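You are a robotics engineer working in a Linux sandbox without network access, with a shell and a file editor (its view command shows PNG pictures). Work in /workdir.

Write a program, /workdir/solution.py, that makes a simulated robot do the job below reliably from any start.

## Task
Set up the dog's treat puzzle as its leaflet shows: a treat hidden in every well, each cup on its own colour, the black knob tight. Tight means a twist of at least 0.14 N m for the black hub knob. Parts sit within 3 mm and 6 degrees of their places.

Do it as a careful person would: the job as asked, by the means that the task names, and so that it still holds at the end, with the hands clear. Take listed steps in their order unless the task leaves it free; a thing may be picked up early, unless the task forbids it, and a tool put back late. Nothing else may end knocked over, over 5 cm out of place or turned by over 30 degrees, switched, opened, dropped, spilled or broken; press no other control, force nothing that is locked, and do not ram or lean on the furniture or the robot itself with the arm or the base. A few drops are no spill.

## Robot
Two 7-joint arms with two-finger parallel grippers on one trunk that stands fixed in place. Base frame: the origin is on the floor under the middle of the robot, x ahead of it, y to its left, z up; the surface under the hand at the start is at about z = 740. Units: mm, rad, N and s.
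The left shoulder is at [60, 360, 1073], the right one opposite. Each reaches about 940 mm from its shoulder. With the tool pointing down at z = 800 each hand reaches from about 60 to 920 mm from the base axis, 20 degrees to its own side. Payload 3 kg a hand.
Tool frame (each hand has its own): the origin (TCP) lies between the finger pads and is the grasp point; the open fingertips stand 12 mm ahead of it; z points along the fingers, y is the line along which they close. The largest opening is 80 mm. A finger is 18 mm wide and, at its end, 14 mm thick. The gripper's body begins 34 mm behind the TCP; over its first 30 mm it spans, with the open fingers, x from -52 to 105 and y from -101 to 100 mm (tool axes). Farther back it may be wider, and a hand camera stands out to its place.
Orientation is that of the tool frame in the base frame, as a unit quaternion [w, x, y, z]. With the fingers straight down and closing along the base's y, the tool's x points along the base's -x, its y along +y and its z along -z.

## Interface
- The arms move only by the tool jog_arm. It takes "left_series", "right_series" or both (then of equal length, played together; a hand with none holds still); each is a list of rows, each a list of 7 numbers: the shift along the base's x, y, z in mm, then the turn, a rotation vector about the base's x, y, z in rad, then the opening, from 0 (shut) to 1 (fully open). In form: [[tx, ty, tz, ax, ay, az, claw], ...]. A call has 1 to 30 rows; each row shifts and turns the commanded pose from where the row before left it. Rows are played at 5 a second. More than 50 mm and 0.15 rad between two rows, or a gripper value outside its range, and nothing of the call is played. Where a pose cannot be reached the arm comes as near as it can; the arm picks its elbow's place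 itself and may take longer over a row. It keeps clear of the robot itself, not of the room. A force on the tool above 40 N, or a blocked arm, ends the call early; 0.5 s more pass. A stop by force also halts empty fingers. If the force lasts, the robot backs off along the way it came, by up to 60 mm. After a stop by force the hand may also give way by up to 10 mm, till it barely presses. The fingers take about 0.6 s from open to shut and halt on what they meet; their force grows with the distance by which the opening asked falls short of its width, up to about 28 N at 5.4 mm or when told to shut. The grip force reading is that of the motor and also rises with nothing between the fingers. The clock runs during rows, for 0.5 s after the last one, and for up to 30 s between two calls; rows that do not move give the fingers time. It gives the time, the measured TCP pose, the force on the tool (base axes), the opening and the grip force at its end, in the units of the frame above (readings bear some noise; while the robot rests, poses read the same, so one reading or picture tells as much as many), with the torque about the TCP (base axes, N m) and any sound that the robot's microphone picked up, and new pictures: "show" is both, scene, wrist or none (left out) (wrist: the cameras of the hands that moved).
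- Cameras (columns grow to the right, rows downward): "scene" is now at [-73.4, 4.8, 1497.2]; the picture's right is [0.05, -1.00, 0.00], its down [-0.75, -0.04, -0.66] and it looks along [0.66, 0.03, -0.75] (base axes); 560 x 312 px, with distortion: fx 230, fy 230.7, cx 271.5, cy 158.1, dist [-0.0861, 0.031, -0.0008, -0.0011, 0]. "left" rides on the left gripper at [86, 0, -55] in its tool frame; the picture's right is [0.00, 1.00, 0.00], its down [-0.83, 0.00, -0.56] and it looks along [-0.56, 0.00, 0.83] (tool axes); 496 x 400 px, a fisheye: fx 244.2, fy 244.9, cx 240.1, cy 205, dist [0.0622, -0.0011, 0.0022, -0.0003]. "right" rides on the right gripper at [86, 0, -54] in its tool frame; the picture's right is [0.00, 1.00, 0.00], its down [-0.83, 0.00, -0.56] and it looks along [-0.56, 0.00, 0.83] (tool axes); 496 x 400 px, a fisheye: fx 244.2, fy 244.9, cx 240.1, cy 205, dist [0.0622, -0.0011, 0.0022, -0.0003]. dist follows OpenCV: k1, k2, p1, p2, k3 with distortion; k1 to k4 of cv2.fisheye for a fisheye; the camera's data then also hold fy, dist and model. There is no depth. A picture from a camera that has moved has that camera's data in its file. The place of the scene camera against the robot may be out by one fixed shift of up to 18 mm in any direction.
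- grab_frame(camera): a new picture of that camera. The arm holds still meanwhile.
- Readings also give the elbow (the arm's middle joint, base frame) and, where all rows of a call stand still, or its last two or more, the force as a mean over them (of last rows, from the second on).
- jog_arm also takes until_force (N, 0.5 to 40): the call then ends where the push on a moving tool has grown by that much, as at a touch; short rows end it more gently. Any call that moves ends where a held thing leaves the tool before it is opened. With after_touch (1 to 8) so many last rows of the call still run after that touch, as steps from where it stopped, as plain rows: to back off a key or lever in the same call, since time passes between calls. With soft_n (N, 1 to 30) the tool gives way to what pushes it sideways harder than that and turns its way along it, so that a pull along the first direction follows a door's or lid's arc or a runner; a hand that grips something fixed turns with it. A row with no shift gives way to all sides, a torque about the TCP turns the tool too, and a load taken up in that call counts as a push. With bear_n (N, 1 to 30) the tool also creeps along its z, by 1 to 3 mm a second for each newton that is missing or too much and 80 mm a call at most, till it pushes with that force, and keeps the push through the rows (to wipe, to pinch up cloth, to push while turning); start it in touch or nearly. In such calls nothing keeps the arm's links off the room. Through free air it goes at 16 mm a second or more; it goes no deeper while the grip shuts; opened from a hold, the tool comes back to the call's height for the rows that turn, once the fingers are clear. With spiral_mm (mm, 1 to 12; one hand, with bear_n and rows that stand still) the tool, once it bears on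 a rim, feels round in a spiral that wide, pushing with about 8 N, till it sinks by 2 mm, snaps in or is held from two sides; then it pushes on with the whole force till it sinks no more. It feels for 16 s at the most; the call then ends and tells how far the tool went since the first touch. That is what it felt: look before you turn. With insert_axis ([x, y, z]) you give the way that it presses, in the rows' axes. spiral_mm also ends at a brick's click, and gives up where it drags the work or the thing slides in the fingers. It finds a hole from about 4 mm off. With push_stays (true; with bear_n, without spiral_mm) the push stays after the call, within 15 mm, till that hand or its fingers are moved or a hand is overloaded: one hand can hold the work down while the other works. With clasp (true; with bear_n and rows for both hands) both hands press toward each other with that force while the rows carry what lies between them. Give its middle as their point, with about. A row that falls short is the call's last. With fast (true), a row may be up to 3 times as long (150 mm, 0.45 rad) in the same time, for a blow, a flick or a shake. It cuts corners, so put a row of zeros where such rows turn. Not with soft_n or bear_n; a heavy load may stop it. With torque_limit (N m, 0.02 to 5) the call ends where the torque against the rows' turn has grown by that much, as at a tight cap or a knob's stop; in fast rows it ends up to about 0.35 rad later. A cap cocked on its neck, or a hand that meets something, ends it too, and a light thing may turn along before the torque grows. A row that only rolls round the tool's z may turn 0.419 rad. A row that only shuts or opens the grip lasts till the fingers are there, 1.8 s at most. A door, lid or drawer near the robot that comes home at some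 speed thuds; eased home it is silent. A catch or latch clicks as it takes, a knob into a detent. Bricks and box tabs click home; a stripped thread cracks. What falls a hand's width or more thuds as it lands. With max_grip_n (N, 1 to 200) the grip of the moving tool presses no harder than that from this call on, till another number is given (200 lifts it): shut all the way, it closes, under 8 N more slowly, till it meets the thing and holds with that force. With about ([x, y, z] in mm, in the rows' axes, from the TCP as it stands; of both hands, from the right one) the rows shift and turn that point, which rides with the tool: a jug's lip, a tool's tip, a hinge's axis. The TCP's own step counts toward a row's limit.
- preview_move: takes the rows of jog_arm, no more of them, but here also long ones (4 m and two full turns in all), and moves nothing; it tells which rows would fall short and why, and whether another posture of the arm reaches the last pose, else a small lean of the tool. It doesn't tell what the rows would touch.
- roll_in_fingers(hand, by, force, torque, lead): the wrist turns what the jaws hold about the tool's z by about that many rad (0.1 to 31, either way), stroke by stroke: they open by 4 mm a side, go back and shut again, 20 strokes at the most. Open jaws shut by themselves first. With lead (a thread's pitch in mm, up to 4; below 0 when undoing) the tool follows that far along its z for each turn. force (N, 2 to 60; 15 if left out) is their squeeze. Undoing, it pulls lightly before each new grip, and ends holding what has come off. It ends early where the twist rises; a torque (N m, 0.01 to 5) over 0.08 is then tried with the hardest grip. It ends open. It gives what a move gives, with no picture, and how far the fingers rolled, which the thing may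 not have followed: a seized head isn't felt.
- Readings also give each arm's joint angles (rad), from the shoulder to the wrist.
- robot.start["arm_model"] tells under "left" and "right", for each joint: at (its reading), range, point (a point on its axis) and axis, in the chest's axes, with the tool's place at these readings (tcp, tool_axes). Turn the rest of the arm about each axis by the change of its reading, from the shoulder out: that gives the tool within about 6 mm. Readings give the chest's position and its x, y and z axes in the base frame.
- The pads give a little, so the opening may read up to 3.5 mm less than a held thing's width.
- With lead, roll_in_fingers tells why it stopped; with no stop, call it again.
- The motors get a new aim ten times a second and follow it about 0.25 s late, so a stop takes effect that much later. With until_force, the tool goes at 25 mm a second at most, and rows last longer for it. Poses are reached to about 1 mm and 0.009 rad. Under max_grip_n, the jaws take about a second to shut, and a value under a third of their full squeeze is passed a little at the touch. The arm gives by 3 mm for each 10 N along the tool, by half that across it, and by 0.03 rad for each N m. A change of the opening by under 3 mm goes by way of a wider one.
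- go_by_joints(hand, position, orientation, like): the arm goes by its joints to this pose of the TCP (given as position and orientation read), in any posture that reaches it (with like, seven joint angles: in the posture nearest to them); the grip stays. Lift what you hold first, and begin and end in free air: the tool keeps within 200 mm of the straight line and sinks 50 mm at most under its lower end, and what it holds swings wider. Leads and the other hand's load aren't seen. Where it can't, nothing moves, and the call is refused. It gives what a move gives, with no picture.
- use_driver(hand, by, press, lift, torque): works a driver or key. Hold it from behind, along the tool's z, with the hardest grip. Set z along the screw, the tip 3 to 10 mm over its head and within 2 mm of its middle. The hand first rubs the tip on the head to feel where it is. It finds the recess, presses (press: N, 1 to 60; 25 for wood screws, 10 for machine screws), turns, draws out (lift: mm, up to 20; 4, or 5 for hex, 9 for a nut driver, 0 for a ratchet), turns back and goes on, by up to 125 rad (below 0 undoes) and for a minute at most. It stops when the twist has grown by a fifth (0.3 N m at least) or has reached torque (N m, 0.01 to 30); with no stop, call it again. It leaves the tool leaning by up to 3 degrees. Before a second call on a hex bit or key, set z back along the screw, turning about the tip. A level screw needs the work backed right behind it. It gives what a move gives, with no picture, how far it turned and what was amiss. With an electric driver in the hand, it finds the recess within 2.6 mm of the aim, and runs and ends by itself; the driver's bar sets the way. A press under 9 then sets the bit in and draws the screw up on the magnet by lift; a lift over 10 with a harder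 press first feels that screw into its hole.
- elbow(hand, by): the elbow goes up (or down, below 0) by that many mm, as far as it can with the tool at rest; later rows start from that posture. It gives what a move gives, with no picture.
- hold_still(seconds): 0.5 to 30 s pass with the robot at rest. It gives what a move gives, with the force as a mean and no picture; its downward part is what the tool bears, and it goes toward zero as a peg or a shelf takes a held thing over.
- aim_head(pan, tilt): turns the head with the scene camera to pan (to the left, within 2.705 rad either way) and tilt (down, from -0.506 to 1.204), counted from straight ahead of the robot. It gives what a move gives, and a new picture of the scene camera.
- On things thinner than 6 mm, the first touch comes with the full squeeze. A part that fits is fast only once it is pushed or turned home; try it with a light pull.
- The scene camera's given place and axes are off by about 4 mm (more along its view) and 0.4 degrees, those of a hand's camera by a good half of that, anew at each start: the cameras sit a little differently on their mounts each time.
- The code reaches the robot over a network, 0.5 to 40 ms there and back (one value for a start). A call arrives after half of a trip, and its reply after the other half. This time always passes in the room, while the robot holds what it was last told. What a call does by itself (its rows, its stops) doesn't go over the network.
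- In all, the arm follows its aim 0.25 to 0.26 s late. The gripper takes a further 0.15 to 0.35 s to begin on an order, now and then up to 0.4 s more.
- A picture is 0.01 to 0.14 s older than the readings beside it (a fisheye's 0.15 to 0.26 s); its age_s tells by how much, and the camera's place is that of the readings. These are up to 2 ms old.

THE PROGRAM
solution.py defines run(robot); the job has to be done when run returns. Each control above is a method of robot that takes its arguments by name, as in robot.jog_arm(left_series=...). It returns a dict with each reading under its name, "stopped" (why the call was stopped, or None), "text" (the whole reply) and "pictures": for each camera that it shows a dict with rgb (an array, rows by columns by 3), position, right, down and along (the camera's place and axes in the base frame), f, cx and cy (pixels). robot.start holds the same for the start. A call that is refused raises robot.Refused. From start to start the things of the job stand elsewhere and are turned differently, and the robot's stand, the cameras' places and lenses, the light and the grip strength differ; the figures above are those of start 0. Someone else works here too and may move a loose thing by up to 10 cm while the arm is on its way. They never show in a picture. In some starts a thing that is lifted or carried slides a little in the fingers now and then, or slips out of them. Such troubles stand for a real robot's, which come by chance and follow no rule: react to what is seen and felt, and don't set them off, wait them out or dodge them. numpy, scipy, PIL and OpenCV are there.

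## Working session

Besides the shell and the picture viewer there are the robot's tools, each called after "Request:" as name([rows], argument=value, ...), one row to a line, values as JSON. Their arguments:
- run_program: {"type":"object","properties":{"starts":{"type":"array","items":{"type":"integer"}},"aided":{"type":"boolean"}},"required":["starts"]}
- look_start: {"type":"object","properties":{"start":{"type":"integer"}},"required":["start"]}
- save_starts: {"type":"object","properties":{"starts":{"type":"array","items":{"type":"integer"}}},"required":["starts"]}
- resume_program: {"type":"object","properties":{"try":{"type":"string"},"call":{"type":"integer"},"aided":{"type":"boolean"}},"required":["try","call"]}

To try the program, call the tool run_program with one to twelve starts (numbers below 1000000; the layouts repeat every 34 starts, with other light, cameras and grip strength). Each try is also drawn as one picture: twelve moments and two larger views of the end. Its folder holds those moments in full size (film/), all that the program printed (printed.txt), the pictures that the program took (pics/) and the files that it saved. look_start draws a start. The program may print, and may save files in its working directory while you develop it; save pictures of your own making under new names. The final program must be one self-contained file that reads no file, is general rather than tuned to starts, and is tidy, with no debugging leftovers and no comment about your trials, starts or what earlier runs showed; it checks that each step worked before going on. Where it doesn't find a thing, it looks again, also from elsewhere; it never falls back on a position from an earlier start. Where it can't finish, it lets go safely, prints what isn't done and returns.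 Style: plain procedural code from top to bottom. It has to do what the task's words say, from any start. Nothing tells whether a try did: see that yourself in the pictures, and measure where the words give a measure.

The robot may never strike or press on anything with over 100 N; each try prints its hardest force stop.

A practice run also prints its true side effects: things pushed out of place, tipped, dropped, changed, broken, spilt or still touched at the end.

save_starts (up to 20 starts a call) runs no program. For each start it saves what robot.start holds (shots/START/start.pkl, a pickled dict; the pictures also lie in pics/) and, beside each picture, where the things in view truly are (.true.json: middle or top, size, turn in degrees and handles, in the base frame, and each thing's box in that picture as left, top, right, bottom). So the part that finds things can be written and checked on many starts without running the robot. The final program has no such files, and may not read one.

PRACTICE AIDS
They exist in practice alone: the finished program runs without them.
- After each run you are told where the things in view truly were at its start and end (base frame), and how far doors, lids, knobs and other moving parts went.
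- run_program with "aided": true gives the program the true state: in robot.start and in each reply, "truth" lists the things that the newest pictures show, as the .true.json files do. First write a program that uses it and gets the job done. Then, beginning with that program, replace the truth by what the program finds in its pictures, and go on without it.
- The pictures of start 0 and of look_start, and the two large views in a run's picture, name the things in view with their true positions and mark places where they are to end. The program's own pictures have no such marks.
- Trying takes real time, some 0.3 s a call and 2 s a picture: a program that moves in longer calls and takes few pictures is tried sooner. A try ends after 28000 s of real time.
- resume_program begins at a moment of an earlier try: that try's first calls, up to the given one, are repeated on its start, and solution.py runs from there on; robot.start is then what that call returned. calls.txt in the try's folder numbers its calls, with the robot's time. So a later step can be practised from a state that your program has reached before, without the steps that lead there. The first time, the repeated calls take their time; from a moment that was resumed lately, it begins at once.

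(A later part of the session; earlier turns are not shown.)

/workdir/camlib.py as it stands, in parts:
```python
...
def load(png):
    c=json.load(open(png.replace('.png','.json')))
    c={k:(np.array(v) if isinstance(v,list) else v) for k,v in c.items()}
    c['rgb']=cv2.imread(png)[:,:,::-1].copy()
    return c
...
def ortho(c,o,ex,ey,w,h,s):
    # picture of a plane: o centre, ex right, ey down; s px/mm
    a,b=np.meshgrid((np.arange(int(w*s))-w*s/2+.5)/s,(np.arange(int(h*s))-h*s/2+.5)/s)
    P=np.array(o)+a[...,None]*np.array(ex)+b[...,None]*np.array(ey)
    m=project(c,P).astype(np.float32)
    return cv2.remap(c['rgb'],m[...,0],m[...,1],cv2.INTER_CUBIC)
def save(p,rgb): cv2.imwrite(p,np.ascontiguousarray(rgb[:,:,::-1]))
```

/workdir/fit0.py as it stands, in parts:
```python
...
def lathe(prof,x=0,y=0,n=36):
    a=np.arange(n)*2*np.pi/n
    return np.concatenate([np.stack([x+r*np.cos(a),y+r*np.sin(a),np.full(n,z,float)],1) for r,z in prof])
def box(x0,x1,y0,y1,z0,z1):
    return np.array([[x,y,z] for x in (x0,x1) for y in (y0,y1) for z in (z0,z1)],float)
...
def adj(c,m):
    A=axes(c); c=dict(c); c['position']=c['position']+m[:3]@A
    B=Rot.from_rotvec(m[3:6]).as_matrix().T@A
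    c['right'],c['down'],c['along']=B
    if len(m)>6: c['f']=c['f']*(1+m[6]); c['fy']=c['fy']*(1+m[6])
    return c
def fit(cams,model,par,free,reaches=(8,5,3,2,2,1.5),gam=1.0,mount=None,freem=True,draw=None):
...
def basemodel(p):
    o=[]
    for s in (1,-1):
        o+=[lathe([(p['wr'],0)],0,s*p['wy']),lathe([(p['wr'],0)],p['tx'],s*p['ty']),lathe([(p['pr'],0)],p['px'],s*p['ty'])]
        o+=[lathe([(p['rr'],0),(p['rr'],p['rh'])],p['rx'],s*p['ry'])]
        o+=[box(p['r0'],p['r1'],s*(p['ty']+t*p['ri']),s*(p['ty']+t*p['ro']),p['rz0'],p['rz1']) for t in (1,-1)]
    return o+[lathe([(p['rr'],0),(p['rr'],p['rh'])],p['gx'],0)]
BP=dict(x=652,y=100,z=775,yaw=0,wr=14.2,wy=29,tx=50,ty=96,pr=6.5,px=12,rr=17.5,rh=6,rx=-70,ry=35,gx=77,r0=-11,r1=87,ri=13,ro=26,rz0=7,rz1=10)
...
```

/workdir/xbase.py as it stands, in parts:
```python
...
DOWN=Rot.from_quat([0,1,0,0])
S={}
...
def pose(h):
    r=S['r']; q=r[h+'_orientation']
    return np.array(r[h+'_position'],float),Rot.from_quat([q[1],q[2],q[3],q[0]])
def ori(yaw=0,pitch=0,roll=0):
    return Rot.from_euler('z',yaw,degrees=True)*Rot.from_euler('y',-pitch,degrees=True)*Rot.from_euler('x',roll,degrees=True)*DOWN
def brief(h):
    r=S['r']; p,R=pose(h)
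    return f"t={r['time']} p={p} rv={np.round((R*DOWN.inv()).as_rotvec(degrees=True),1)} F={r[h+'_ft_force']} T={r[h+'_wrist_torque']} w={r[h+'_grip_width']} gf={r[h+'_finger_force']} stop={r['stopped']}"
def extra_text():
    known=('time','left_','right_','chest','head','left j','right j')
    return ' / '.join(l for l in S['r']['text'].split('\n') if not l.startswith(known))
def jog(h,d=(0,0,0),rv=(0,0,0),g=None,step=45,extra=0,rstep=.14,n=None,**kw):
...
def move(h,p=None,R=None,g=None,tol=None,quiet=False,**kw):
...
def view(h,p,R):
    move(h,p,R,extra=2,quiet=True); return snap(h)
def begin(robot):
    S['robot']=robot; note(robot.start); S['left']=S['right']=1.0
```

View /workdir/view/a.png

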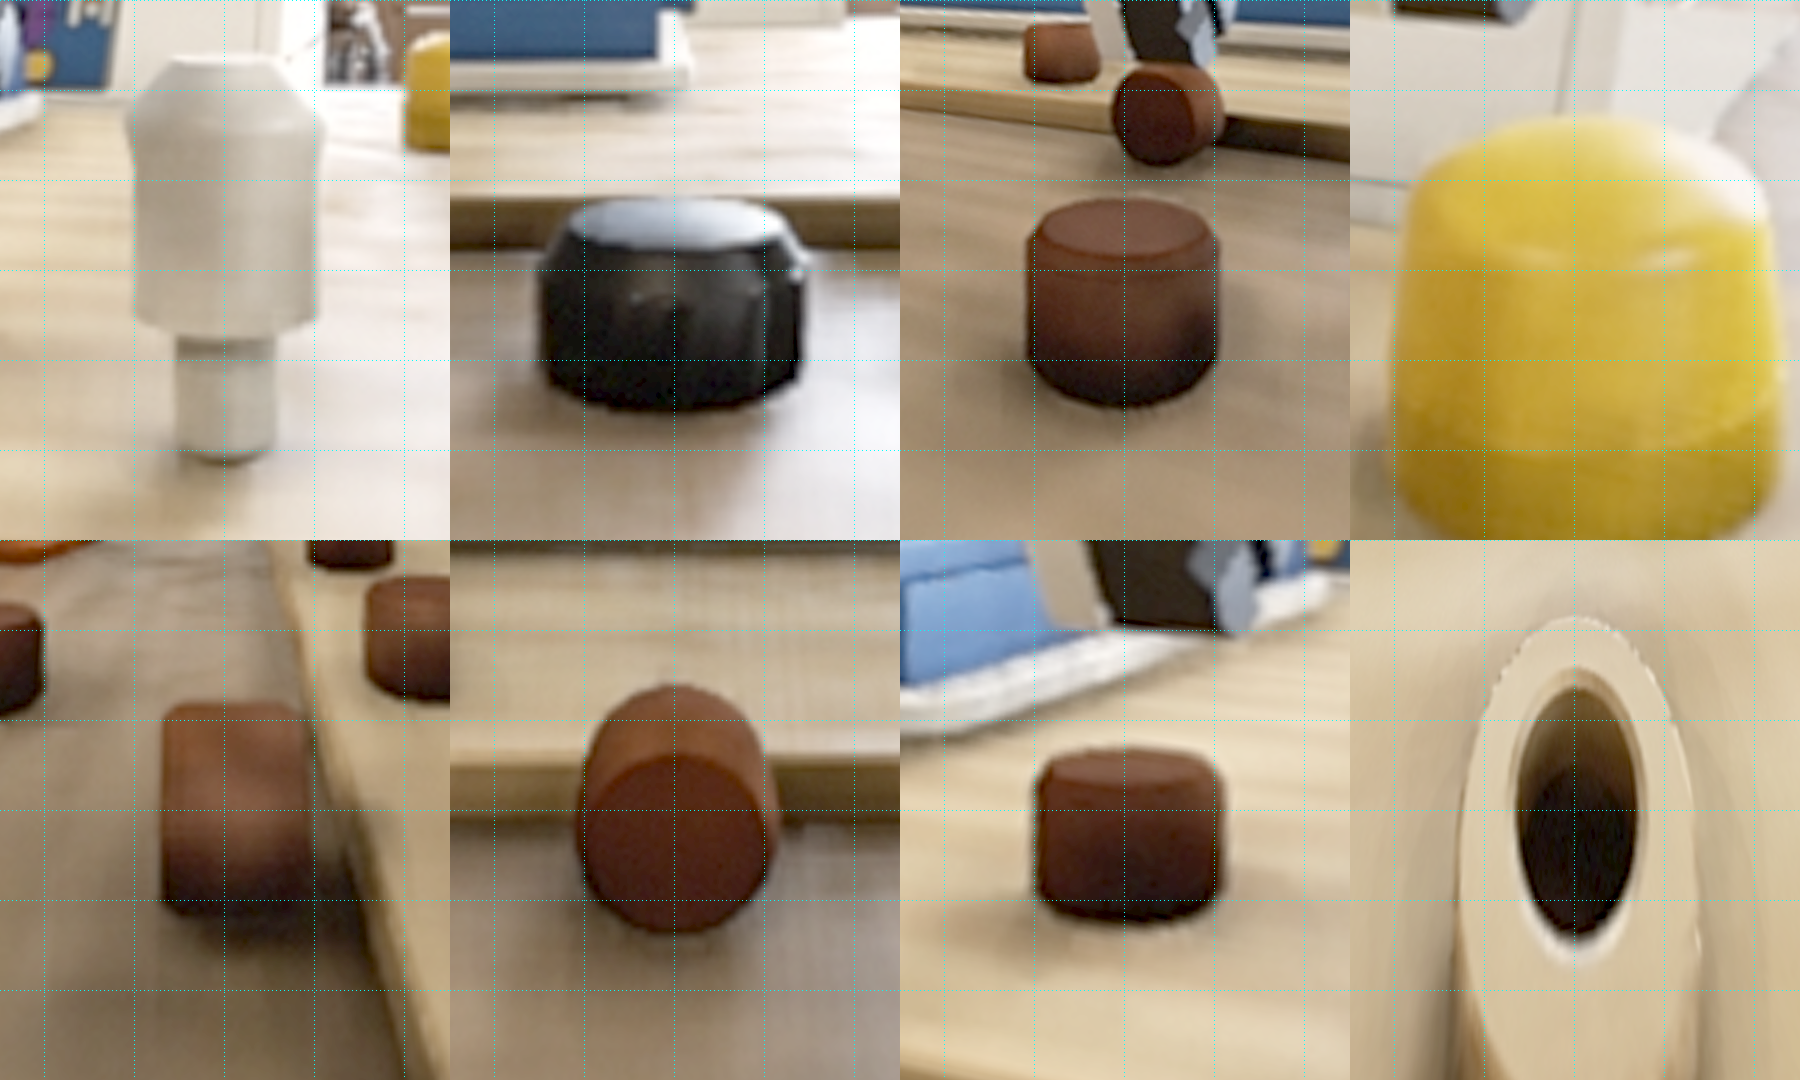

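```bash
cd /workdir; cat > fit3.py <<'E'
from fit0 import *
d='runs/006_start0/pics/'; d5='runs/005_start0/pics/'; d4='runs/004_start0/pics/'
BP.update(x=655,y=102,z=775,wr=14.5,ty=95,pr=6.8,rh=7,ry=34,gx=76,r0=-12,r1=85,ri=15,ro=27,rz0=10.9,rz1=11)
R=[load(d+n+'_right.png') for n in ['004','007','009','012','014','016']]
L=[load(d5+n+'_left.png') for n in ['043','050','071','074','078','064']]
circ=lambda p:[P for P in basemodel(p) if len(P)>8]
for C in (R,L):
    p,m=fit(C,circ,BP,['x','y','z','yaw','wr','pr','rr','rh','gx'],gam=2.2)
    p,m=fit(C,basemodel,BP,['x','y','z','yaw','wr','pr','rr','rh','gx','rz1','rz0'],gam=2.2)
    if C is R: mr=m
pickle.dump(mr,open('mountR0.pkl','wb'))
ml=pickle.load(open('mountL0.pkl','rb'))
r=lambda dd,n:load(dd+n+'_right.png'); l=lambda dd,n:load(dd+n+'_left.png')
K=dict(gam=2.2,freem=False,reaches=(5,3,2,2,1.5))
def go(name,cams,model,par,m,fixed=()):
    print(name); return fit(cams,model,par,[k for k in par if k not in fixed],mount=m,draw=name,**K)
go('peg',[r(d5,'107'),r(d5,'103'),r(d4,'060'),r(d4,'058'),r(d,'027')],lambda p:[lathe([(p['r0'],0),(p['r0'],14)]),lathe([(p['r1'],p['z1']),(p['r2'],p['z2']),(p['r3'],p['z3'])])],dict(x=498,y=-183,z=749,yaw=0,r0=5.7,r1=10.3,z1=14,r2=11.2,z2=36.5,r3=6.5,z3=44),mr,['yaw'])
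go('knob',[r(d5,'111'),r(d,'031'),r(d,'033'),r(d,'037'),r(d4,'064')],lambda p:[lathe([(p['r0'],0),(p['r1'],p['z1']),(p['r2'],p['z2'])])],dict(x=416,y=-25,z=740,yaw=0,r0=14.5,r1=15,z1=12,r2=11.5,z2=17),mr,['yaw'])
go('treat',[r(d5,'111'),r(d,'033'),r(d,'039'),r(d4,'064'),r(d4,'062')],lambda p:[lathe([(p['r0'],0),(p['r1'],1.2),(p['r1'],p['z1']),(p['r2'],p['z2'])])],dict(x=369,y=18,z=740,yaw=0,r0=10,r1=11,z1=14,r2=9.5,z2=16),mr,['yaw'])
go('cup',[r(d,'021'),r(d,'024')],lambda p:[lathe([(p['r0'],0),(p['r0'],9),(p['r1'],p['z1']),(p['r2'],p['z2'])])],dict(x=736,y=-128,z=749,yaw=0,r0=22,r1=20,z1=29,r2=15,z2=34),mr,['yaw','z'])
def cov(p):
    a,b,c=p['a'],p['b'],p['c']
    return [np.r_[box(-a,a,-b+c,b-c,0,p['h']),box(-a+c,a-c,-b,b,0,p['h'])],np.r_[box(-p['ha'],p['ha'],-p['hb'],p['hb'],5,p['hh']-1.5),box(-p['ha']+1.5,p['ha']-1.5,-p['hb']+1.5,p['hb']-1.5,5,p['hh'])]]
go('cover',[l(d5,n) for n in ('083','086','090','094')]+[l(d4,'050'),l(d4,'052')],cov,dict(x=585,y=397,z=749,yaw=0,a=25,b=21,c=3,h=6,ha=12,hb=9,hh=30),ml)
go('wheel',[l(d5,n) for n in ('097',)]+[l(d4,'045'),l(d4,'047')],lambda p:[lathe([(p['r'],0),(p['r'],p['h'])])],dict(x=710,y=352,z=749,yaw=0,r=48,h=5),ml,['yaw'])
def gm(im): return (255*(im/255.)**.55).astype(np.uint8)
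def grid(im,s):
    H,W=im.shape[:2]
    for k in range(-30,31):
        x=int(round(W/2+k*10*s-.5)); y=int(round(H/2+k*10*s-.5))
        if 0<=x<W: im[::4,x]=(0,255,255)
        if 0<=y<H: im[y,::4]=(0,255,255)
    return im
c=adj(l(d4,'045'),ml); c2=adj(l(d5,'097'),ml)
save('view/a.png',np.hstack([grid(gm(ortho(c,[710,352,z],[0,-1,0],[-1,0,0],110,110,5)),5) for z in (754,769)]+[grid(gm(ortho(c2,[710,352,759],[0,-1,0],[0,0,-1],110,110,5)),5)]))
E
python3 fit3.py
```

```text
med 0.242 2115 mount [ 0.94 -0.77  1.73] [ 0.02 -0.19  0.14] []
{'x': 655.75, 'y': 101.86, 'z': 775.45, 'yaw': -0.15, 'wr': 14.56, 'wy': 29.0, 'tx': 50.0, 'ty': 95.0, 'pr': 6.8, 'px': 12.0, 'rr': 17.4, 'rh': 7.17, 'rx': -70.0, 'ry': 34.0, 'gx': 75.2, 'r0': -12.0, 'r1': 85.0, 'ri': 15.0, 'ro': 27.0, 'rz0': 10.9, 'rz1': 11.0}
med 0.261 3832 mount [ 0.92 -0.57  1.59] [ 0.06 -0.18  0.08] []
{'x': 655.7, 'y': 101.81, 'z': 775.61, 'yaw': -0.1, 'wr': 14.55, 'wy': 29.0, 'tx': 50.0, 'ty': 95.0, 'pr': 6.8, 'px': 12.0, 'rr': 17.4, 'rh': 7.2, 'rx': -70.0, 'ry': 34.0, 'gx': 75.23, 'r0': -12.0, 'r1': 85.0, 'ri': 15.0, 'ro': 27.0, 'rz0': 10.92, 'rz1': 10.34}
med 0.246 2132 mount [ 1.58 -0.22  2.09] [-0.15  0.04  0.08] []
{'x': 655.05, 'y': 102.18, 'z': 774.46, 'yaw': -0.06, 'wr': 14.55, 'wy': 29.0, 'tx': 50.0, 'ty': 95.0, 'pr': 6.8, 'px': 12.0, 'rr': 17.43, 'rh': 7.09, 'rx': -70.0, 'ry': 34.0, 'gx': 75.48, 'r0': -12.0, 'r1': 85.0, 'ri': 15.0, 'ro': 27.0, 'rz0': 10.9, 'rz1': 11.0}
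med 0.224 4180 mount [1.59 0.23 1.93] [-0.04  0.04  0.1 ] []
{'x': 655.08, 'y': 102.15, 'z': 774.68, 'yaw': -0.1, 'wr': 14.55, 'wy': 29.0, 'tx': 50.0, 'ty': 95.0, 'pr': 6.8, 'px': 12.0, 'rr': 17.43, 'rh': 7.14, 'rx': -70.0, 'ry': 34.0, 'gx': 75.43, 'r0': -12.0, 'r1': 85.0, 'ri': 15.0, 'ro': 27.0, 'rz0': 10.98, 'rz1': 10.36}
peg
med 0.238 231 mount [ 0.92 -0.57  1.59] [ 0.06 -0.18  0.08] []
{'x': 498.56, 'y': -182.96, 'z': 751.25, 'yaw': 0.0, 'r0': 5.87, 'r1': 10.25, 'z1': 13.25, 'r2': 11.23, 'z2': 36.71, 'r3': 5.4, 'z3': 42.58}
knob
med 0.317 312 mount [ 0.92 -0.57  1.59] [ 0.06 -0.18  0.08] []
{'x': 415.99, 'y': -24.43, 'z': 739.8, 'yaw': 0.0, 'r0': 15.13, 'r1': 15.12, 'z1': 11.39, 'r2': 12.37, 'z2': 15.58}
treat
med 0.442 231 mount [ 0.92 -0.57  1.59] [ 0.06 -0.18  0.08] []
{'x': 369.51, 'y': 18.43, 'z': 739.94, 'yaw': 0.0, 'r0': 9.96, 'r1': 10.99, 'z1': 13.14, 'r2': 9.77, 'z2': 15.13}
cup
med 0.373 144 mount [ 0.92 -0.57  1.59] [ 0.06 -0.18  0.08] []
{'x': 737.23, 'y': -128.76, 'z': 749.0, 'yaw': 0.0, 'r0': 21.92, 'r1': 20.13, 'z1': 28.59, 'r2': 13.53, 'z2': 32.98}
cover
med 0.648 602 mount [1.53 0.17 1.48] [-0.15  0.04  0.12] []
{'x': 585.23, 'y': 397.28, 'z': 745.58, 'yaw': 0.25, 'a': 24.68, 'b': 20.65, 'c': 3.42, 'h': 8.43, 'ha': 11.53, 'hb': 8.6, 'hh': 32.54}
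wheel
med 0.248 412 mount [1.53 0.17 1.48] [-0.15  0.04  0.12] []
{'x': 712.45, 'y': 352.17, 'z': 752.99, 'yaw': 0.0, 'r': 49.7, 'h': 0.39}
```

View /workdir/view/a.png

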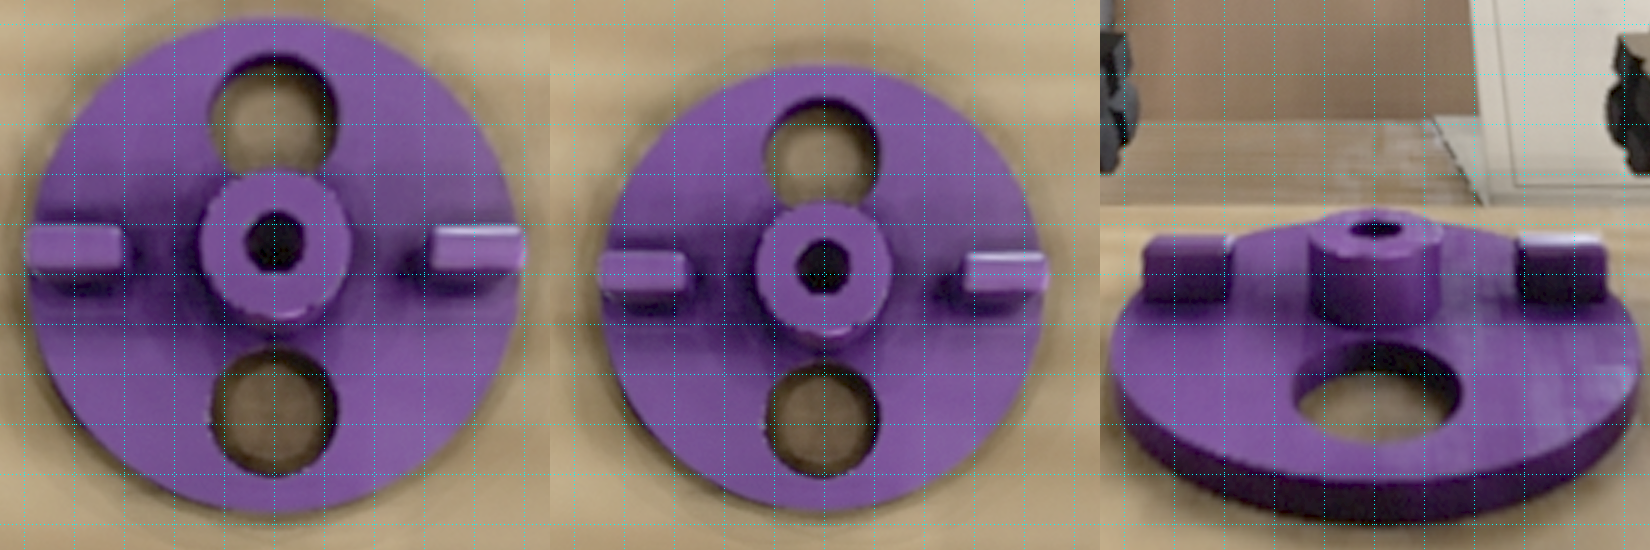

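```bash
cd /workdir; cat > x4.py <<'E'
B=np.array([655.,102,775])
def truth(name,near):
    r=S['robot'].grab_frame(camera=S['eye'])
    T=r['truth']; T=T['things'] if isinstance(T,dict) else T
    T=[t for t in T if name in t['name']]
    t=min(T,key=lambda t:np.linalg.norm(np.array(t['centre'][:2])-near[:2]))
    print('   TRUE',t['name'],t['centre'],t['yaw'],t['tilt']); return t
def grip(h,w,**kw):
    jog(h,g=w/80,**kw); print('   grip',w,brief(h),extra_text())
def fetch(h,name,xy,dz,w,R,tol=.7,yawed=False,**kw):
    S['eye']=h; p=pose(h)[0]
    move(h,[xy[0],xy[1],max(p[2],860)],R,g=w/80,quiet=True,extra=1)
    t=truth(name,np.array(xy)); c=np.array(t['centre'],float)+[0,0,dz]
    move(h,c+[0,0,25],R,tol=tol*1.5,quiet=True); move(h,c,R,tol=tol,step=15)
    grip(h,0,**kw); truth(name,c); jog(h,[0,0,865-c[2]],extra=1); truth(name,c); print('   lifted',brief(h)); return t
def treat_in(h,well,zt,R):
    p=B+[well[0],well[1],12+zt]
    move(h,[p[0],p[1],865],R,quiet=True); move(h,p+[0,0,12],R,tol=1,quiet=True); move(h,p,R,step=10,tol=1)
    truth('treat',p); grip(h,34); jog(h,[0,0,70],extra=1); truth('treat',p)
def run(robot):
    begin(robot)
    move('right',[450,-300,1000],quiet=True)
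    h='left'
    fetch(h,'treat',[475,318],12,40,ori(0)); treat_in(h,(50,95),12.5,ori(0))
    fetch(h,'treat',[477,184],12,40,ori(-60)); treat_in(h,(0,29),1.5,ori(-90))
    fetch(h,'treat',[478,94],12,40,ori(0)); treat_in(h,(76,0),8.5,ori(0))
    fetch(h,'treat',[404,114],12,40,ori(0)); treat_in(h,(-70,34),8.5,ori(0))
    move('left',[450,350,1000],ori(),quiet=True)
    h='right'
    fetch(h,'treat',[369,18],12,40,ori(0)); treat_in(h,(50,-95),12.5,ori(0))
    fetch(h,'treat',[504,-88],12,40,ori(90)); treat_in(h,(0,-29),1.5,ori(90))
    move(h,[446,48,860],ori(0,20),g=.5,quiet=True)
    t=truth('treat',np.array([446,48])); c=np.array(t['centre'],float)
    R=ori(0,22); p=c+R.apply([0,0,-6])
    move(h,p+R.apply([0,0,-25]),R,tol=1); move(h,p,R,tol=1,step=10); grip(h,0); truth('treat',c); jog(h,[0,0,60])
    R=ori(0,-38); move(h,[400,48,810],R); truth('treat',c)
    move(h,[400,48,772],R,tol=1); jog(h,[0,0,-25],step=3,until_force=3); print(brief(h),extra_text()); truth('treat',c)
    grip(h,40); truth('treat',c); jog(h,R.apply([0,0,-50])); truth('treat',c)
    fetch(h,'treat',[400,48],12,40,ori(0)); treat_in(h,(-70,-34),8.5,ori(0))
    view(h,[690,102,920],ori())
    move('right',[450,-300,1000],ori(),quiet=True)
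E
cat xbase.py x4.py > solution.py
```

```text
(no output)
```

Request:
run_program(starts=[0], aided=true)

```text
start 0: the program ran to its end; ended at 147 s after 168 calls; force stops 0; side effects: none; picture: runs/007_start0/film.png
truly, at the start (base frame, mm): liver treat middle [369.0, 18.0, 748.0], turned 26.0 degrees; liver treat middle [504.0, -88.0, 757.0], turned -47.0 degrees; liver treat middle [446.0, 48.0, 751.0], turned -89.0 degrees; liver treat middle [404.0, 114.0, 748.0], turned -31.0 degrees; liver treat middle [477.0, 184.0, 757.0], turned -15.0 degrees; liver treat middle [475.0, 318.0, 757.0], turned -25.0 degrees; liver treat middle [478.0, 94.0, 757.0], turned 144.0 degrees; red hiding cup middle [808.0, -280.0, 762.0], turned 22.0 degrees; yellow hiding cup middle [720.0, -178.0, 766.0], turned -90.0 degrees; green hiding cup middle [880.0, -207.0, 757.0], turned -149.0 degrees; orange sliding cover middle [384.0, 255.0, 755.0], turned 160.0 degrees; white locking peg middle [498.0, -183.0, 771.0], turned -158.0 degrees; orange sliding cover middle [585.0, 397.0, 764.0], turned -90.0 degrees; white locking peg middle [484.0, -139.0, 771.0], turned 2.0 degrees; purple spinner wheel middle [710.0, 352.0, 759.0], turned -90.0 degrees; black hub knob middle [416.0, -25.0, 749.0], turned 2.0 degrees
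truly, at the end (base frame, mm): liver treat middle [656.0, 73.0, 767.0], turned -48.0 degrees; liver treat middle [584.0, 68.0, 767.0], turned -169.0 degrees; liver treat middle [585.0, 136.0, 767.0], turned -31.0 degrees; liver treat middle [655.0, 132.0, 767.0], turned -45.0 degrees; liver treat middle [730.0, 102.0, 767.0], turned 139.0 degrees; red hiding cup middle [808.0, -280.0, 762.0], turned 22.0 degrees; yellow hiding cup middle [720.0, -178.0, 766.0], turned -90.0 degrees; green hiding cup middle [880.0, -207.0, 757.0], turned -149.0 degrees; orange sliding cover middle [384.0, 255.0, 755.0], turned 160.0 degrees; white locking peg middle [498.0, -183.0, 771.0], turned -158.0 degrees; orange sliding cover middle [585.0, 397.0, 764.0], turned -90.0 degrees; white locking peg middle [484.0, -139.0, 771.0], turned 2.0 degrees; purple spinner wheel middle [710.0, 352.0, 759.0], turned -90.0 degrees; black hub knob middle [416.0, -25.0, 749.0], turned 2.0 degrees; birch puzzle board middle [625.0, 102.0, 750.0], turned -90.0 degrees; treat puzzle base middle [655.0, 102.0, 779.0], turned -90.0 degrees
0, 48.0, 751.0] -89.0 90
r -> [434.4  48.  779.7] [2.6, 1.0] t=112.6 p=[435.3  47.7 779.9] rv=[  0.  -22.4   0.1] F=[-0.6, 0.1, 0.0] T=[-0.01, 0.02, 0.01] w=40.0 gf=0.0 stop=None 
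r -> [443.8  48.  756.6] [2.5, 0.9] t=114.5 p=[443.5  47.4 756. ] rv=[ -0.1 -21.8   0.2] F=[-0.3, 0.9, -0.3] T=[0.0, -0.03, -0.02] w=40.0 gf=0.0 stop=None 
   grip 0 t=115.6 p=[443.4  47.4 756.5] rv=[ -0.2 -21.8  -0.3] F=[0.3, -0.5, -0.5] T=[0.04, -0.01, 0.02] w=20.0 gf=27.7 stop=None 
   TRUE liver treat [446.0, 47.0, 752.0] -88.0 90
r -> [400.  48. 810.] [] t=118.9 p=[400.9  46.5 810.3] rv=[ 0.1 38.1  0.1] F=[0.2, 0.6, 0.8] T=[0.02, 0.0, 0.01] w=20.0 gf=27.7 stop=None 
   TRUE liver treat [398.0, 46.0, 806.0] -166.0 31
r -> [400.  48. 772.] [1.8, 0.8] t=120.4 p=[399.9  47.3 771.6] rv=[ 0.1 38.   0. ] F=[-0.1, 0.7, 0.1] T=[-0.03, -0.01, -0.02] w=20.0 gf=28.1 stop=None 
t=122.4 p=[398.5  47.4 756.2] rv=[ 0.  38.   0.1] F=[0.1, 0.1, 0.6] T=[0.0, -0.04, 0.01] w=20.0 gf=28.0 stop=stopped in row 7 (right hand): the force on the tool changed by as much as was asked; the commanded pose now lies on the row's line, as far along as the tool got stopped in row 7 (right hand): the force on the tool changed by as much as was asked; the commanded pose now lies on the row's line, as far along as the tool got
   TRUE liver treat [395.0, 47.0, 751.0] -166.0 31
   grip 40 t=123.6 p=[398.4  47.3 756.1] rv=[ 0.  38.   0.1] F=[-0.5, 0.5, -0.3] T=[-0.01, 0.0, 0.02] w=39.7 gf=0.0 stop=None 
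   TRUE liver treat [401.0, 47.0, 748.0] -168.0 0
   TRUE liver treat [401.0, 47.0, 748.0] -168.0 0
   TRUE liver treat [401.0, 47.0, 748.0] -168.0 0
r -> [401.  47. 760.] [0.9, 0.6] t=131.2 p=[401.1  47.6 759.9] rv=[ 0.2  0.  -0.1] F=[0.5, 0.9, -0.1] T=[0.03, 0.03, 0.01] w=39.7 gf=0.1 stop=None 
   grip 0 t=132.3 p=[401.2  47.3 760. ] rv=[0.1 0.  0. ] F=[0.1, 0.6, -0.2] T=[0.01, 0.01, -0.01] w=19.7 gf=28.4 stop=None 
   TRUE liver treat [401.0, 47.0, 748.0] -168.0 0
   TRUE liver treat [400.0, 47.0, 852.0] -168.0 0
   lifted t=133.7 p=[400.7  46.8 864.4] rv=[ 0.1  0.  -0.1] F=[0.3, -0.1, -0.3] T=[0.01, 0.02, 0.0] w=19.7 gf=28.3 stop=None
r -> [585.   68.  795.5] [1.7, 0.4] t=138.6 p=[584.6  68.  795.3] rv=[ 0.1  0.  -0.1] F=[0.5, -0.9, 0.8] T=[-0.02, -0.01, -0.01] w=19.7 gf=28.2 stop=None 
   TRUE liver treat [584.0, 68.0, 783.0] -168.0 0
   grip 34 t=140.0 p=[584.6  68.  795.4] rv=[-0.3  0.   0. ] F=[-0.5, 0.9, 0.7] T=[-0.01, 0.04, -0.03] w=33.9 gf=0.0 stop=None 
   TRUE liver treat [584.0, 68.0, 767.0] -169.0 0
```

```bash
cd /workdir; cut -c1-190 runs/007_start0/printed.txt | sed 's/T=\[[^]]*\]//; s/stop=None//; s/liver treat//' | head -48
```

```text
   TRUE  [475.0, 318.0, 757.0] -25.0 0
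l -> [475. 318. 769.] [0.9, 0.8, 0.8, 0.9, 0.7, 1.0, 0.6] t=10.6 p=[475.2 318.5 769.3] rv=[0. 0. 0.] F=[0.6, -0.3, 0.8]  w=39.7 gf=0.0  
   grip 0 t=11.7 p=[474.7 318.6 768.8] rv=[0. 0. 0.] F=[-0.4, 0.0, -0.3]  w=19.8 gf=28.0  
   TRUE  [475.0, 318.0, 757.0] -25.0 0
   TRUE  [474.0, 317.0, 854.0] -25.0 0
   lifted t=13.1 p=[473.3 317.3 866.3] rv=[0. 0. 0.] F=[0.2, 0.7, 0.9]  w=19.8 gf=27.7 
l -> [705.  197.  799.5] [0.5] t=19.0 p=[704.8 197.5 799.4] rv=[0. 0. 0.] F=[0.0, 0.0, 0.4]  w=19.7 gf=28.1  
   TRUE  [705.0, 197.0, 787.0] -25.0 0
   grip 34 t=20.1 p=[704.7 197.5 799.4] rv=[0.  0.  0.5] F=[-0.2, -0.1, -0.3]  w=33.6 gf=0.1  
   TRUE  [705.0, 198.0, 767.0] -25.0 0
   TRUE  [477.0, 184.0, 757.0] -15.0 0
l -> [477. 184. 769.] [0.4] t=26.3 p=[477.2 183.6 769. ] rv=[  0.    0.1 -60. ] F=[-0.1, -0.1, -0.2]  w=39.7 gf=0.0  
   grip 0 t=27.5 p=[477.2 183.5 769.9] rv=[ -0.4  -0.1 -60. ] F=[0.4, 0.2, -0.2]  w=19.6 gf=28.2  
   TRUE  [477.0, 184.0, 757.0] -15.0 0
   TRUE  [477.0, 184.0, 851.0] -15.0 0
   lifted t=28.8 p=[476.7 183.1 864.2] rv=[ -0.5  -0.1 -59.9] F=[-0.4, 1.2, -0.9]  w=19.6 gf=28.6 
l -> [655.  131.  788.5] [0.8] t=33.1 p=[655.1 130.8 789.3] rv=[  0.   0. -90.] F=[-0.5, -0.8, -0.5]  w=19.6 gf=28.1  
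   TRUE  [655.0, 131.0, 776.0] -45.0 0
   grip 34 t=34.3 p=[655.  131.  788.9] rv=[ -0.4  -0.4 -90. ] F=[-0.3, 0.3, 0.4]  w=34.0 gf=0.1  
   TRUE  [655.0, 132.0, 767.0] -45.0 0
   TRUE  [478.0, 94.0, 757.0] 144.0 0
l -> [478.  94. 769.] [1.0, 0.5] t=42.0 p=[478.4  93.7 769. ] rv=[0.2 0.  0.1] F=[-0.3, 0.3, -0.4]  w=39.9 gf=0.0  
   grip 0 t=43.2 p=[478.5  93.9 769. ] rv=[0.2 0.  0.1] F=[-0.4, 0.6, 0.3]  w=19.6 gf=28.4  
   TRUE  [478.0, 94.0, 757.0] 144.0 0
   TRUE  [481.0, 95.0, 850.0] 139.0 0
   lifted t=44.5 p=[481.4  95.3 863.4] rv=[0.2 0.  0.2] F=[0.2, -0.1, 0.2]  w=19.7 gf=27.8 
l -> [731.  102.  795.5] [0.8] t=50.5 p=[730.8 101.3 795.9] rv=[ 0.  -0.3  0. ] F=[-0.5, -1.0, -0.3]  w=19.7 gf=27.6  
   TRUE  [730.0, 102.0, 783.0] 139.0 0
   grip 34 t=51.7 p=[730.6 102.1 796.3] rv=[ 0.  -0.3  0. ] F=[0.0, -0.2, 0.2]  w=33.8 gf=0.2  
   TRUE  [730.0, 102.0, 767.0] 139.0 0
   TRUE  [404.0, 114.0, 748.0] -31.0 0
l -> [404. 114. 760.] [1.6, 0.8, 1.0, 0.9, 0.5] t=60.9 p=[403.6 113.8 759.8] rv=[ 0.  -0.3  0.2] F=[0.5, 0.0, -0.6]  w=39.9 gf=0.0  
   grip 0 t=62.0 p=[403.6 113.8 759.8] rv=[ 0.  -0.2  0.2] F=[-0.5, 0.2, 0.7]  w=20.0 gf=27.9  
   TRUE  [404.0, 114.0, 748.0] -31.0 0
   TRUE  [404.0, 116.0, 854.0] -31.0 0
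   lifted t=63.4 p=[403.6 115.7 865.5] rv=[ 0.  -0.3  0.3] F=[-0.6, 0.5, 0.8]  w=20.0 gf=28.0 
l -> [585.  136.  795.5] [1.0] t=69.0 p=[584.2 136.2 796. ] rv=[-0.3 -0.5  0.1] F=[-0.3, -0.3, 0.3]  w=20.0 gf=27.7  
   TRUE  [585.0, 136.0, 784.0] -31.0 0
   grip 34 t=70.7 p=[584.2 136.3 795.6] rv=[-0.3 -0.5  0. ] F=[0.0, 0.2, 0.3]  w=34.0 gf=0.0  
   TRUE  [585.0, 136.0, 767.0] -31.0 0
   TRUE  [369.0, 18.0, 748.0] 26.0 0
r -> [369.  18. 760.] [0.8, 0.6] t=81.2 p=[368.6  18.4 760. ] rv=[0. 0. 0.] F=[-0.1, 0.5, 1.1]  w=40.1 gf=0.2  
   grip 0 t=82.3 p=[368.6  18.4 760. ] rv=[0. 0. 0.] F=[0.2, -0.1, 0.2]  w=20.0 gf=27.7  
   TRUE  [369.0, 18.0, 748.0] 26.0 0
   TRUE  [368.0, 16.0, 851.0] 26.0 0
   lifted t=83.7 p=[368.   16.2 863.6] rv=[0. 0. 0.] F=[0.9, -0.4, -1.1]  w=20.0 gf=28.3 
r -> [705.    7.  799.5] [0.6] t=89.3 p=[704.9   6.4 799.6] rv=[ 0.3 -0.2  0. ] F=[-0.6, 1.1, 0.8]  w=20.0 gf=28.3  
   TRUE  [705.0, 7.0, 787.0] 26.0 0
```

```bash
cd /workdir; python3 - <<'E'
s=open('x4.py').read()
open('xhelp.py','w').write(s[:s.index('def treat_in')])
b=open('xbase.py').read()
b=b.replace('''return f"t={r['time']} p={p} rv={np.round((R*DOWN.inv()).as_rotvec(degrees=True),1)} F={r[h+'_ft_force']} T={r[h+'_wrist_torque']} w={r[h+'_grip_width']} gf={r[h+'_finger_force']} stop={r['stopped']}"''',
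'''return f"t={r['time']} p={r[h+'_position']} rv={np.round((R*DOWN.inv()).as_rotvec(degrees=True),1)} F={r[h+'_ft_force']} Tz={r[h+'_wrist_torque'][2]} w={r[h+'_grip_width']}"''')
b=b.replace("if not l.startswith(known))","if not l.startswith(known)).replace('the force on the tool changed by as much as was asked; the commanded pose now lies on the row\\'s line, as far along as the tool got','TOUCH')")
open('xbase.py','w').write(b)
E
cat > x5.py <<'E'
def P(tag,h): print('  ',tag,brief(h),extra_text())
def cover_in(h,y,dy=0):
    p=B+[-45,y+dy,26]; R=ori(0)
    move(h,[p[0],p[1],865],R,quiet=True); move(h,p+[0,0,11],R,tol=.6); truth('cover',p)
    jog(h,[0,0,-16],step=2,until_force=3); P('down',h)
    jog(h,[0,0,.6]); P('ease',h)
    for k in range(4):
        r=jog(h,[26,0,0],step=5,until_force=8); P('slide',h)
        if r['stopped']: break
    truth('cover',p); grip(h,30); jog(h,[0,0,70],extra=1); truth('cover',B+[50,y,0])
def peg_in(h,y,R,d=(0,0)):
    p=B+[12+d[0],y+d[1],32]
    move(h,[p[0],p[1],870],R,quiet=True); move(h,p+[0,0,4],R,tol=.6); truth('peg',p)
    jog(h,[0,0,-24],step=2,until_force=5); P('down',h)
    if pose(h)[0][2]>p[2]-10:
        jog(h,extra=3,bear_n=10,spiral_mm=4); P('spiral',h)
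    jog(h,[0,0,-6],step=1,until_force=10); P('push',h)
    grip(h,34); jog(h,[0,0,70],extra=1); truth('peg',p)
def run(robot):
    begin(robot); S['right']=34/80
    h='left'
    fetch(h,'cover',[585,397],11,40,ori(0)); cover_in(h,95)
    fetch(h,'cover',[384,255],11,40,ori(-110)); cover_in(h,-95,1.5)
    move('left',[450,350,1000],ori(),quiet=True)
    h='right'
    fetch(h,'peg',[498,-183],14,36,ori(90)); peg_in(h,-95,ori(0),(2.5,0))
    fetch(h,'peg',[484,-139],14,36,ori(0)); move(h,[500,50,870],quiet=True); move(h,[500,50,790],tol=1); jog(h,[0,0,-10],step=1.5,until_force=2); P('set',h)
    grip(h,40); jog(h,[0,0,70]); truth('peg',np.array([500,50]))
    move('right',[450,-300,1000],ori(),quiet=True)
    h='left'
    fetch(h,'peg',[500,50],14,36,ori(0)); peg_in(h,95,ori(0))
    fetch(h,'wheel',[710,352],10,44,ori(-45))
    p=B+[0,0,20]; move(h,[p[0],p[1],865],quiet=True); move(h,p+[0,0,37],ori(-45),tol=.6); truth('wheel',p)
    jog(h,[0,0,-42],step=2,until_force=5); P('down',h)
    if pose(h)[0][2]>p[2]+3:
        jog(h,extra=3,bear_n=10,spiral_mm=4); P('spiral',h)
        jog(h,[0,0,-30],step=2,until_force=5); P('down',h)
    grip(h,40); jog(h,[0,0,70],extra=1); truth('wheel',p)
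    move('left',[450,350,1000],ori(),quiet=True)
E
cat xbase.py xhelp.py x5.py > solution.py
```

```text
(no output)
```

Request:
resume_program(try="007_start0", call=168, aided=true)

```text
start 0: the program ran to its end; ended at 309 s after 161 calls; force stops 5, the hardest at 46 N; side effects: none; picture: runs/008_start0/film.png
truly, at the start (base frame, mm): liver treat middle [369.0, 18.0, 748.0], turned 26.0 degrees; liver treat middle [504.0, -88.0, 757.0], turned -47.0 degrees; liver treat middle [446.0, 48.0, 751.0], turned -89.0 degrees; liver treat middle [404.0, 114.0, 748.0], turned -31.0 degrees; liver treat middle [477.0, 184.0, 757.0], turned -15.0 degrees; liver treat middle [475.0, 318.0, 757.0], turned -25.0 degrees; liver treat middle [478.0, 94.0, 757.0], turned 144.0 degrees; red hiding cup middle [808.0, -280.0, 762.0], turned 22.0 degrees; yellow hiding cup middle [720.0, -178.0, 766.0], turned -90.0 degrees; green hiding cup middle [880.0, -207.0, 757.0], turned -149.0 degrees; orange sliding cover middle [384.0, 255.0, 755.0], turned 160.0 degrees; white locking peg middle [498.0, -183.0, 771.0], turned -158.0 degrees; orange sliding cover middle [585.0, 397.0, 764.0], turned -90.0 degrees; white locking peg middle [484.0, -139.0, 771.0], turned 2.0 degrees; purple spinner wheel middle [710.0, 352.0, 759.0], turned -90.0 degrees; black hub knob middle [416.0, -25.0, 749.0], turned 2.0 degrees
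truly, at the end (base frame, mm): liver treat middle [557.0, 62.0, 767.0], turned 6.0 degrees; liver treat middle [535.0, 143.0, 767.0], turned -69.0 degrees; liver treat middle [473.0, 164.0, 767.0], turned 171.0 degrees; liver treat middle [495.0, 228.0, 767.0], turned -53.0 degrees; liver treat middle [553.0, 195.0, 767.0], turned -68.0 degrees; liver treat middle [628.0, 240.0, 767.0], turned -46.0 degrees; liver treat middle [613.0, 141.0, 767.0], turned 112.0 degrees; red hiding cup middle [808.0, -280.0, 762.0], turned 22.0 degrees; yellow hiding cup middle [720.0, -178.0, 766.0], turned -90.0 degrees; green hiding cup middle [880.0, -207.0, 757.0], turned -149.0 degrees; orange sliding cover middle [713.0, 9.0, 764.0], turned -90.0 degrees; white locking peg middle [669.0, 7.0, 771.0], turned 113.0 degrees; orange sliding cover middle [593.0, 341.0, 764.0], turned -90.0 degrees; white locking peg middle [412.0, 4.0, 751.0], turned 89.0 degrees; purple spinner wheel middle [656.0, 103.0, 778.0], turned -93.0 degrees; black hub knob middle [416.0, -22.0, 749.0], turned -1.0 degrees
 F=[-1.9, -2.4, 20.5] Tz=-0.09 w=36.5 stops so far: 4, the hardest at 46 N
   grip 0 t=264.2 p=[415.0, 4.6, 774.0] rv=[-0.8  0.  -0.3] F=[-2.3, 0.4, 14.2] Tz=0.02 w=0.3 stops so far: 5, the hardest at 46 N / stopped in row 1 (left hand): the force on the tool passed its limit at 40 N (the readings are from after the stop); the commanded pose is now the measured one
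   TRUE white locking peg [412.0, 4.0, 751.0] 89.0 87
   TRUE white locking peg [412.0, 4.0, 751.0] 89.0 87
   lifted t=265.6 p=[414.7, 5.7, 868.0] rv=[-0.6 -0.1 -0.2] F=[0.5, -0.5, -0.2] Tz=-0.01 w=0.3
l -> [667. 197. 811.] [1.3, 1.0, 1.0, 0.8, 1.2, 0.8, 0.9, 0.8] t=274.6 p=[667.8, 196.7, 810.8] rv=[-0.1  0.3  0.1] F=[-0.4, -0.5, 0.2] Tz=-0.01 w=0.3 stops so far: 5, the hardest at 46 N
   TRUE white locking peg [669.0, 7.0, 771.0] 113.0 0
   down t=277.6 p=[668.6, 196.3, 788.2] rv=[0.  0.1 0.1] F=[0.4, 1.0, 4.4] Tz=0.04 w=0.3 stops so far: 5, the hardest at 46 N
   push t=279.4 p=[668.6, 196.7, 788.2] rv=[0.  0.3 0.1] F=[0.2, -0.2, -0.2] Tz=-0.03 w=0.3 stops so far: 5, the hardest at 46 N / stopped in row 6 (left hand): TOUCH
   grip 34 t=280.6 p=[668.1, 194.4, 789.1] rv=[-0.1  0.1  0. ] F=[2.1, -3.8, 1.2] Tz=-0.03 w=33.4 stops so far: 5, the hardest at 46 N
   TRUE white locking peg [669.0, 7.0, 771.0] 113.0 0
   TRUE purple spinner wheel [710.0, 352.0, 759.0] -90.0 0
l -> [710. 352. 769.] [1.8, 1.5, 1.0, 0.7] t=288.7 p=[709.4, 352.3, 768.9] rv=[  0.1   0.1 -45. ] F=[0.5, 0.1, -0.3] Tz=-0.04 w=44.0 stops so far: 5, the hardest at 46 N
   grip 0 t=290.3 p=[709.4, 352.2, 769.2] rv=[  0.1   0.2 -45. ] F=[0.1, 0.3, 0.3] Tz=0.02 w=26.3 stops so far: 5, the hardest at 46 N
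   TRUE purple spinner wheel [710.0, 352.0, 759.0] -90.0 0
   TRUE purple spinner wheel [709.0, 353.0, 854.0] -90.0 0
   lifted t=291.7 p=[708.4, 352.8, 864.1] rv=[  0.1   0.2 -45. ] F=[0.5, -0.1, -0.5] Tz=-0.02 w=26.4
l -> [655. 102. 832.] [1.4, 1.4, 1.1, 0.7, 0.8, 0.7, 1.0, 0.6] t=299.6 p=[655.0, 101.5, 831.7] rv=[  0.    0.2 -45. ] F=[-0.2, -0.8, -0.7] Tz=-0.03 w=26.4 stops so far: 5, the hardest at 46 N
   TRUE purple spinner wheel [655.0, 102.0, 822.0] -90.0 0
   down t=304.3 p=[655.2, 101.9, 794.9] rv=[  0.    0.2 -45. ] F=[0.2, -0.7, -0.6] Tz=-0.01 w=26.3 stops so far: 5, the hardest at 46 N / stopped in row 21 (left hand): TOUCH
   grip 40 t=305.5 p=[655.3, 102.7, 794.6] rv=[  0.    0.2 -45. ] F=[-0.8, 0.0, 0.2] Tz=0.03 w=40.2 stops so far: 5, the hardest at 46 N
   TRUE purple spinner wheel [656.0, 103.0, 778.0] -93.0 24
```

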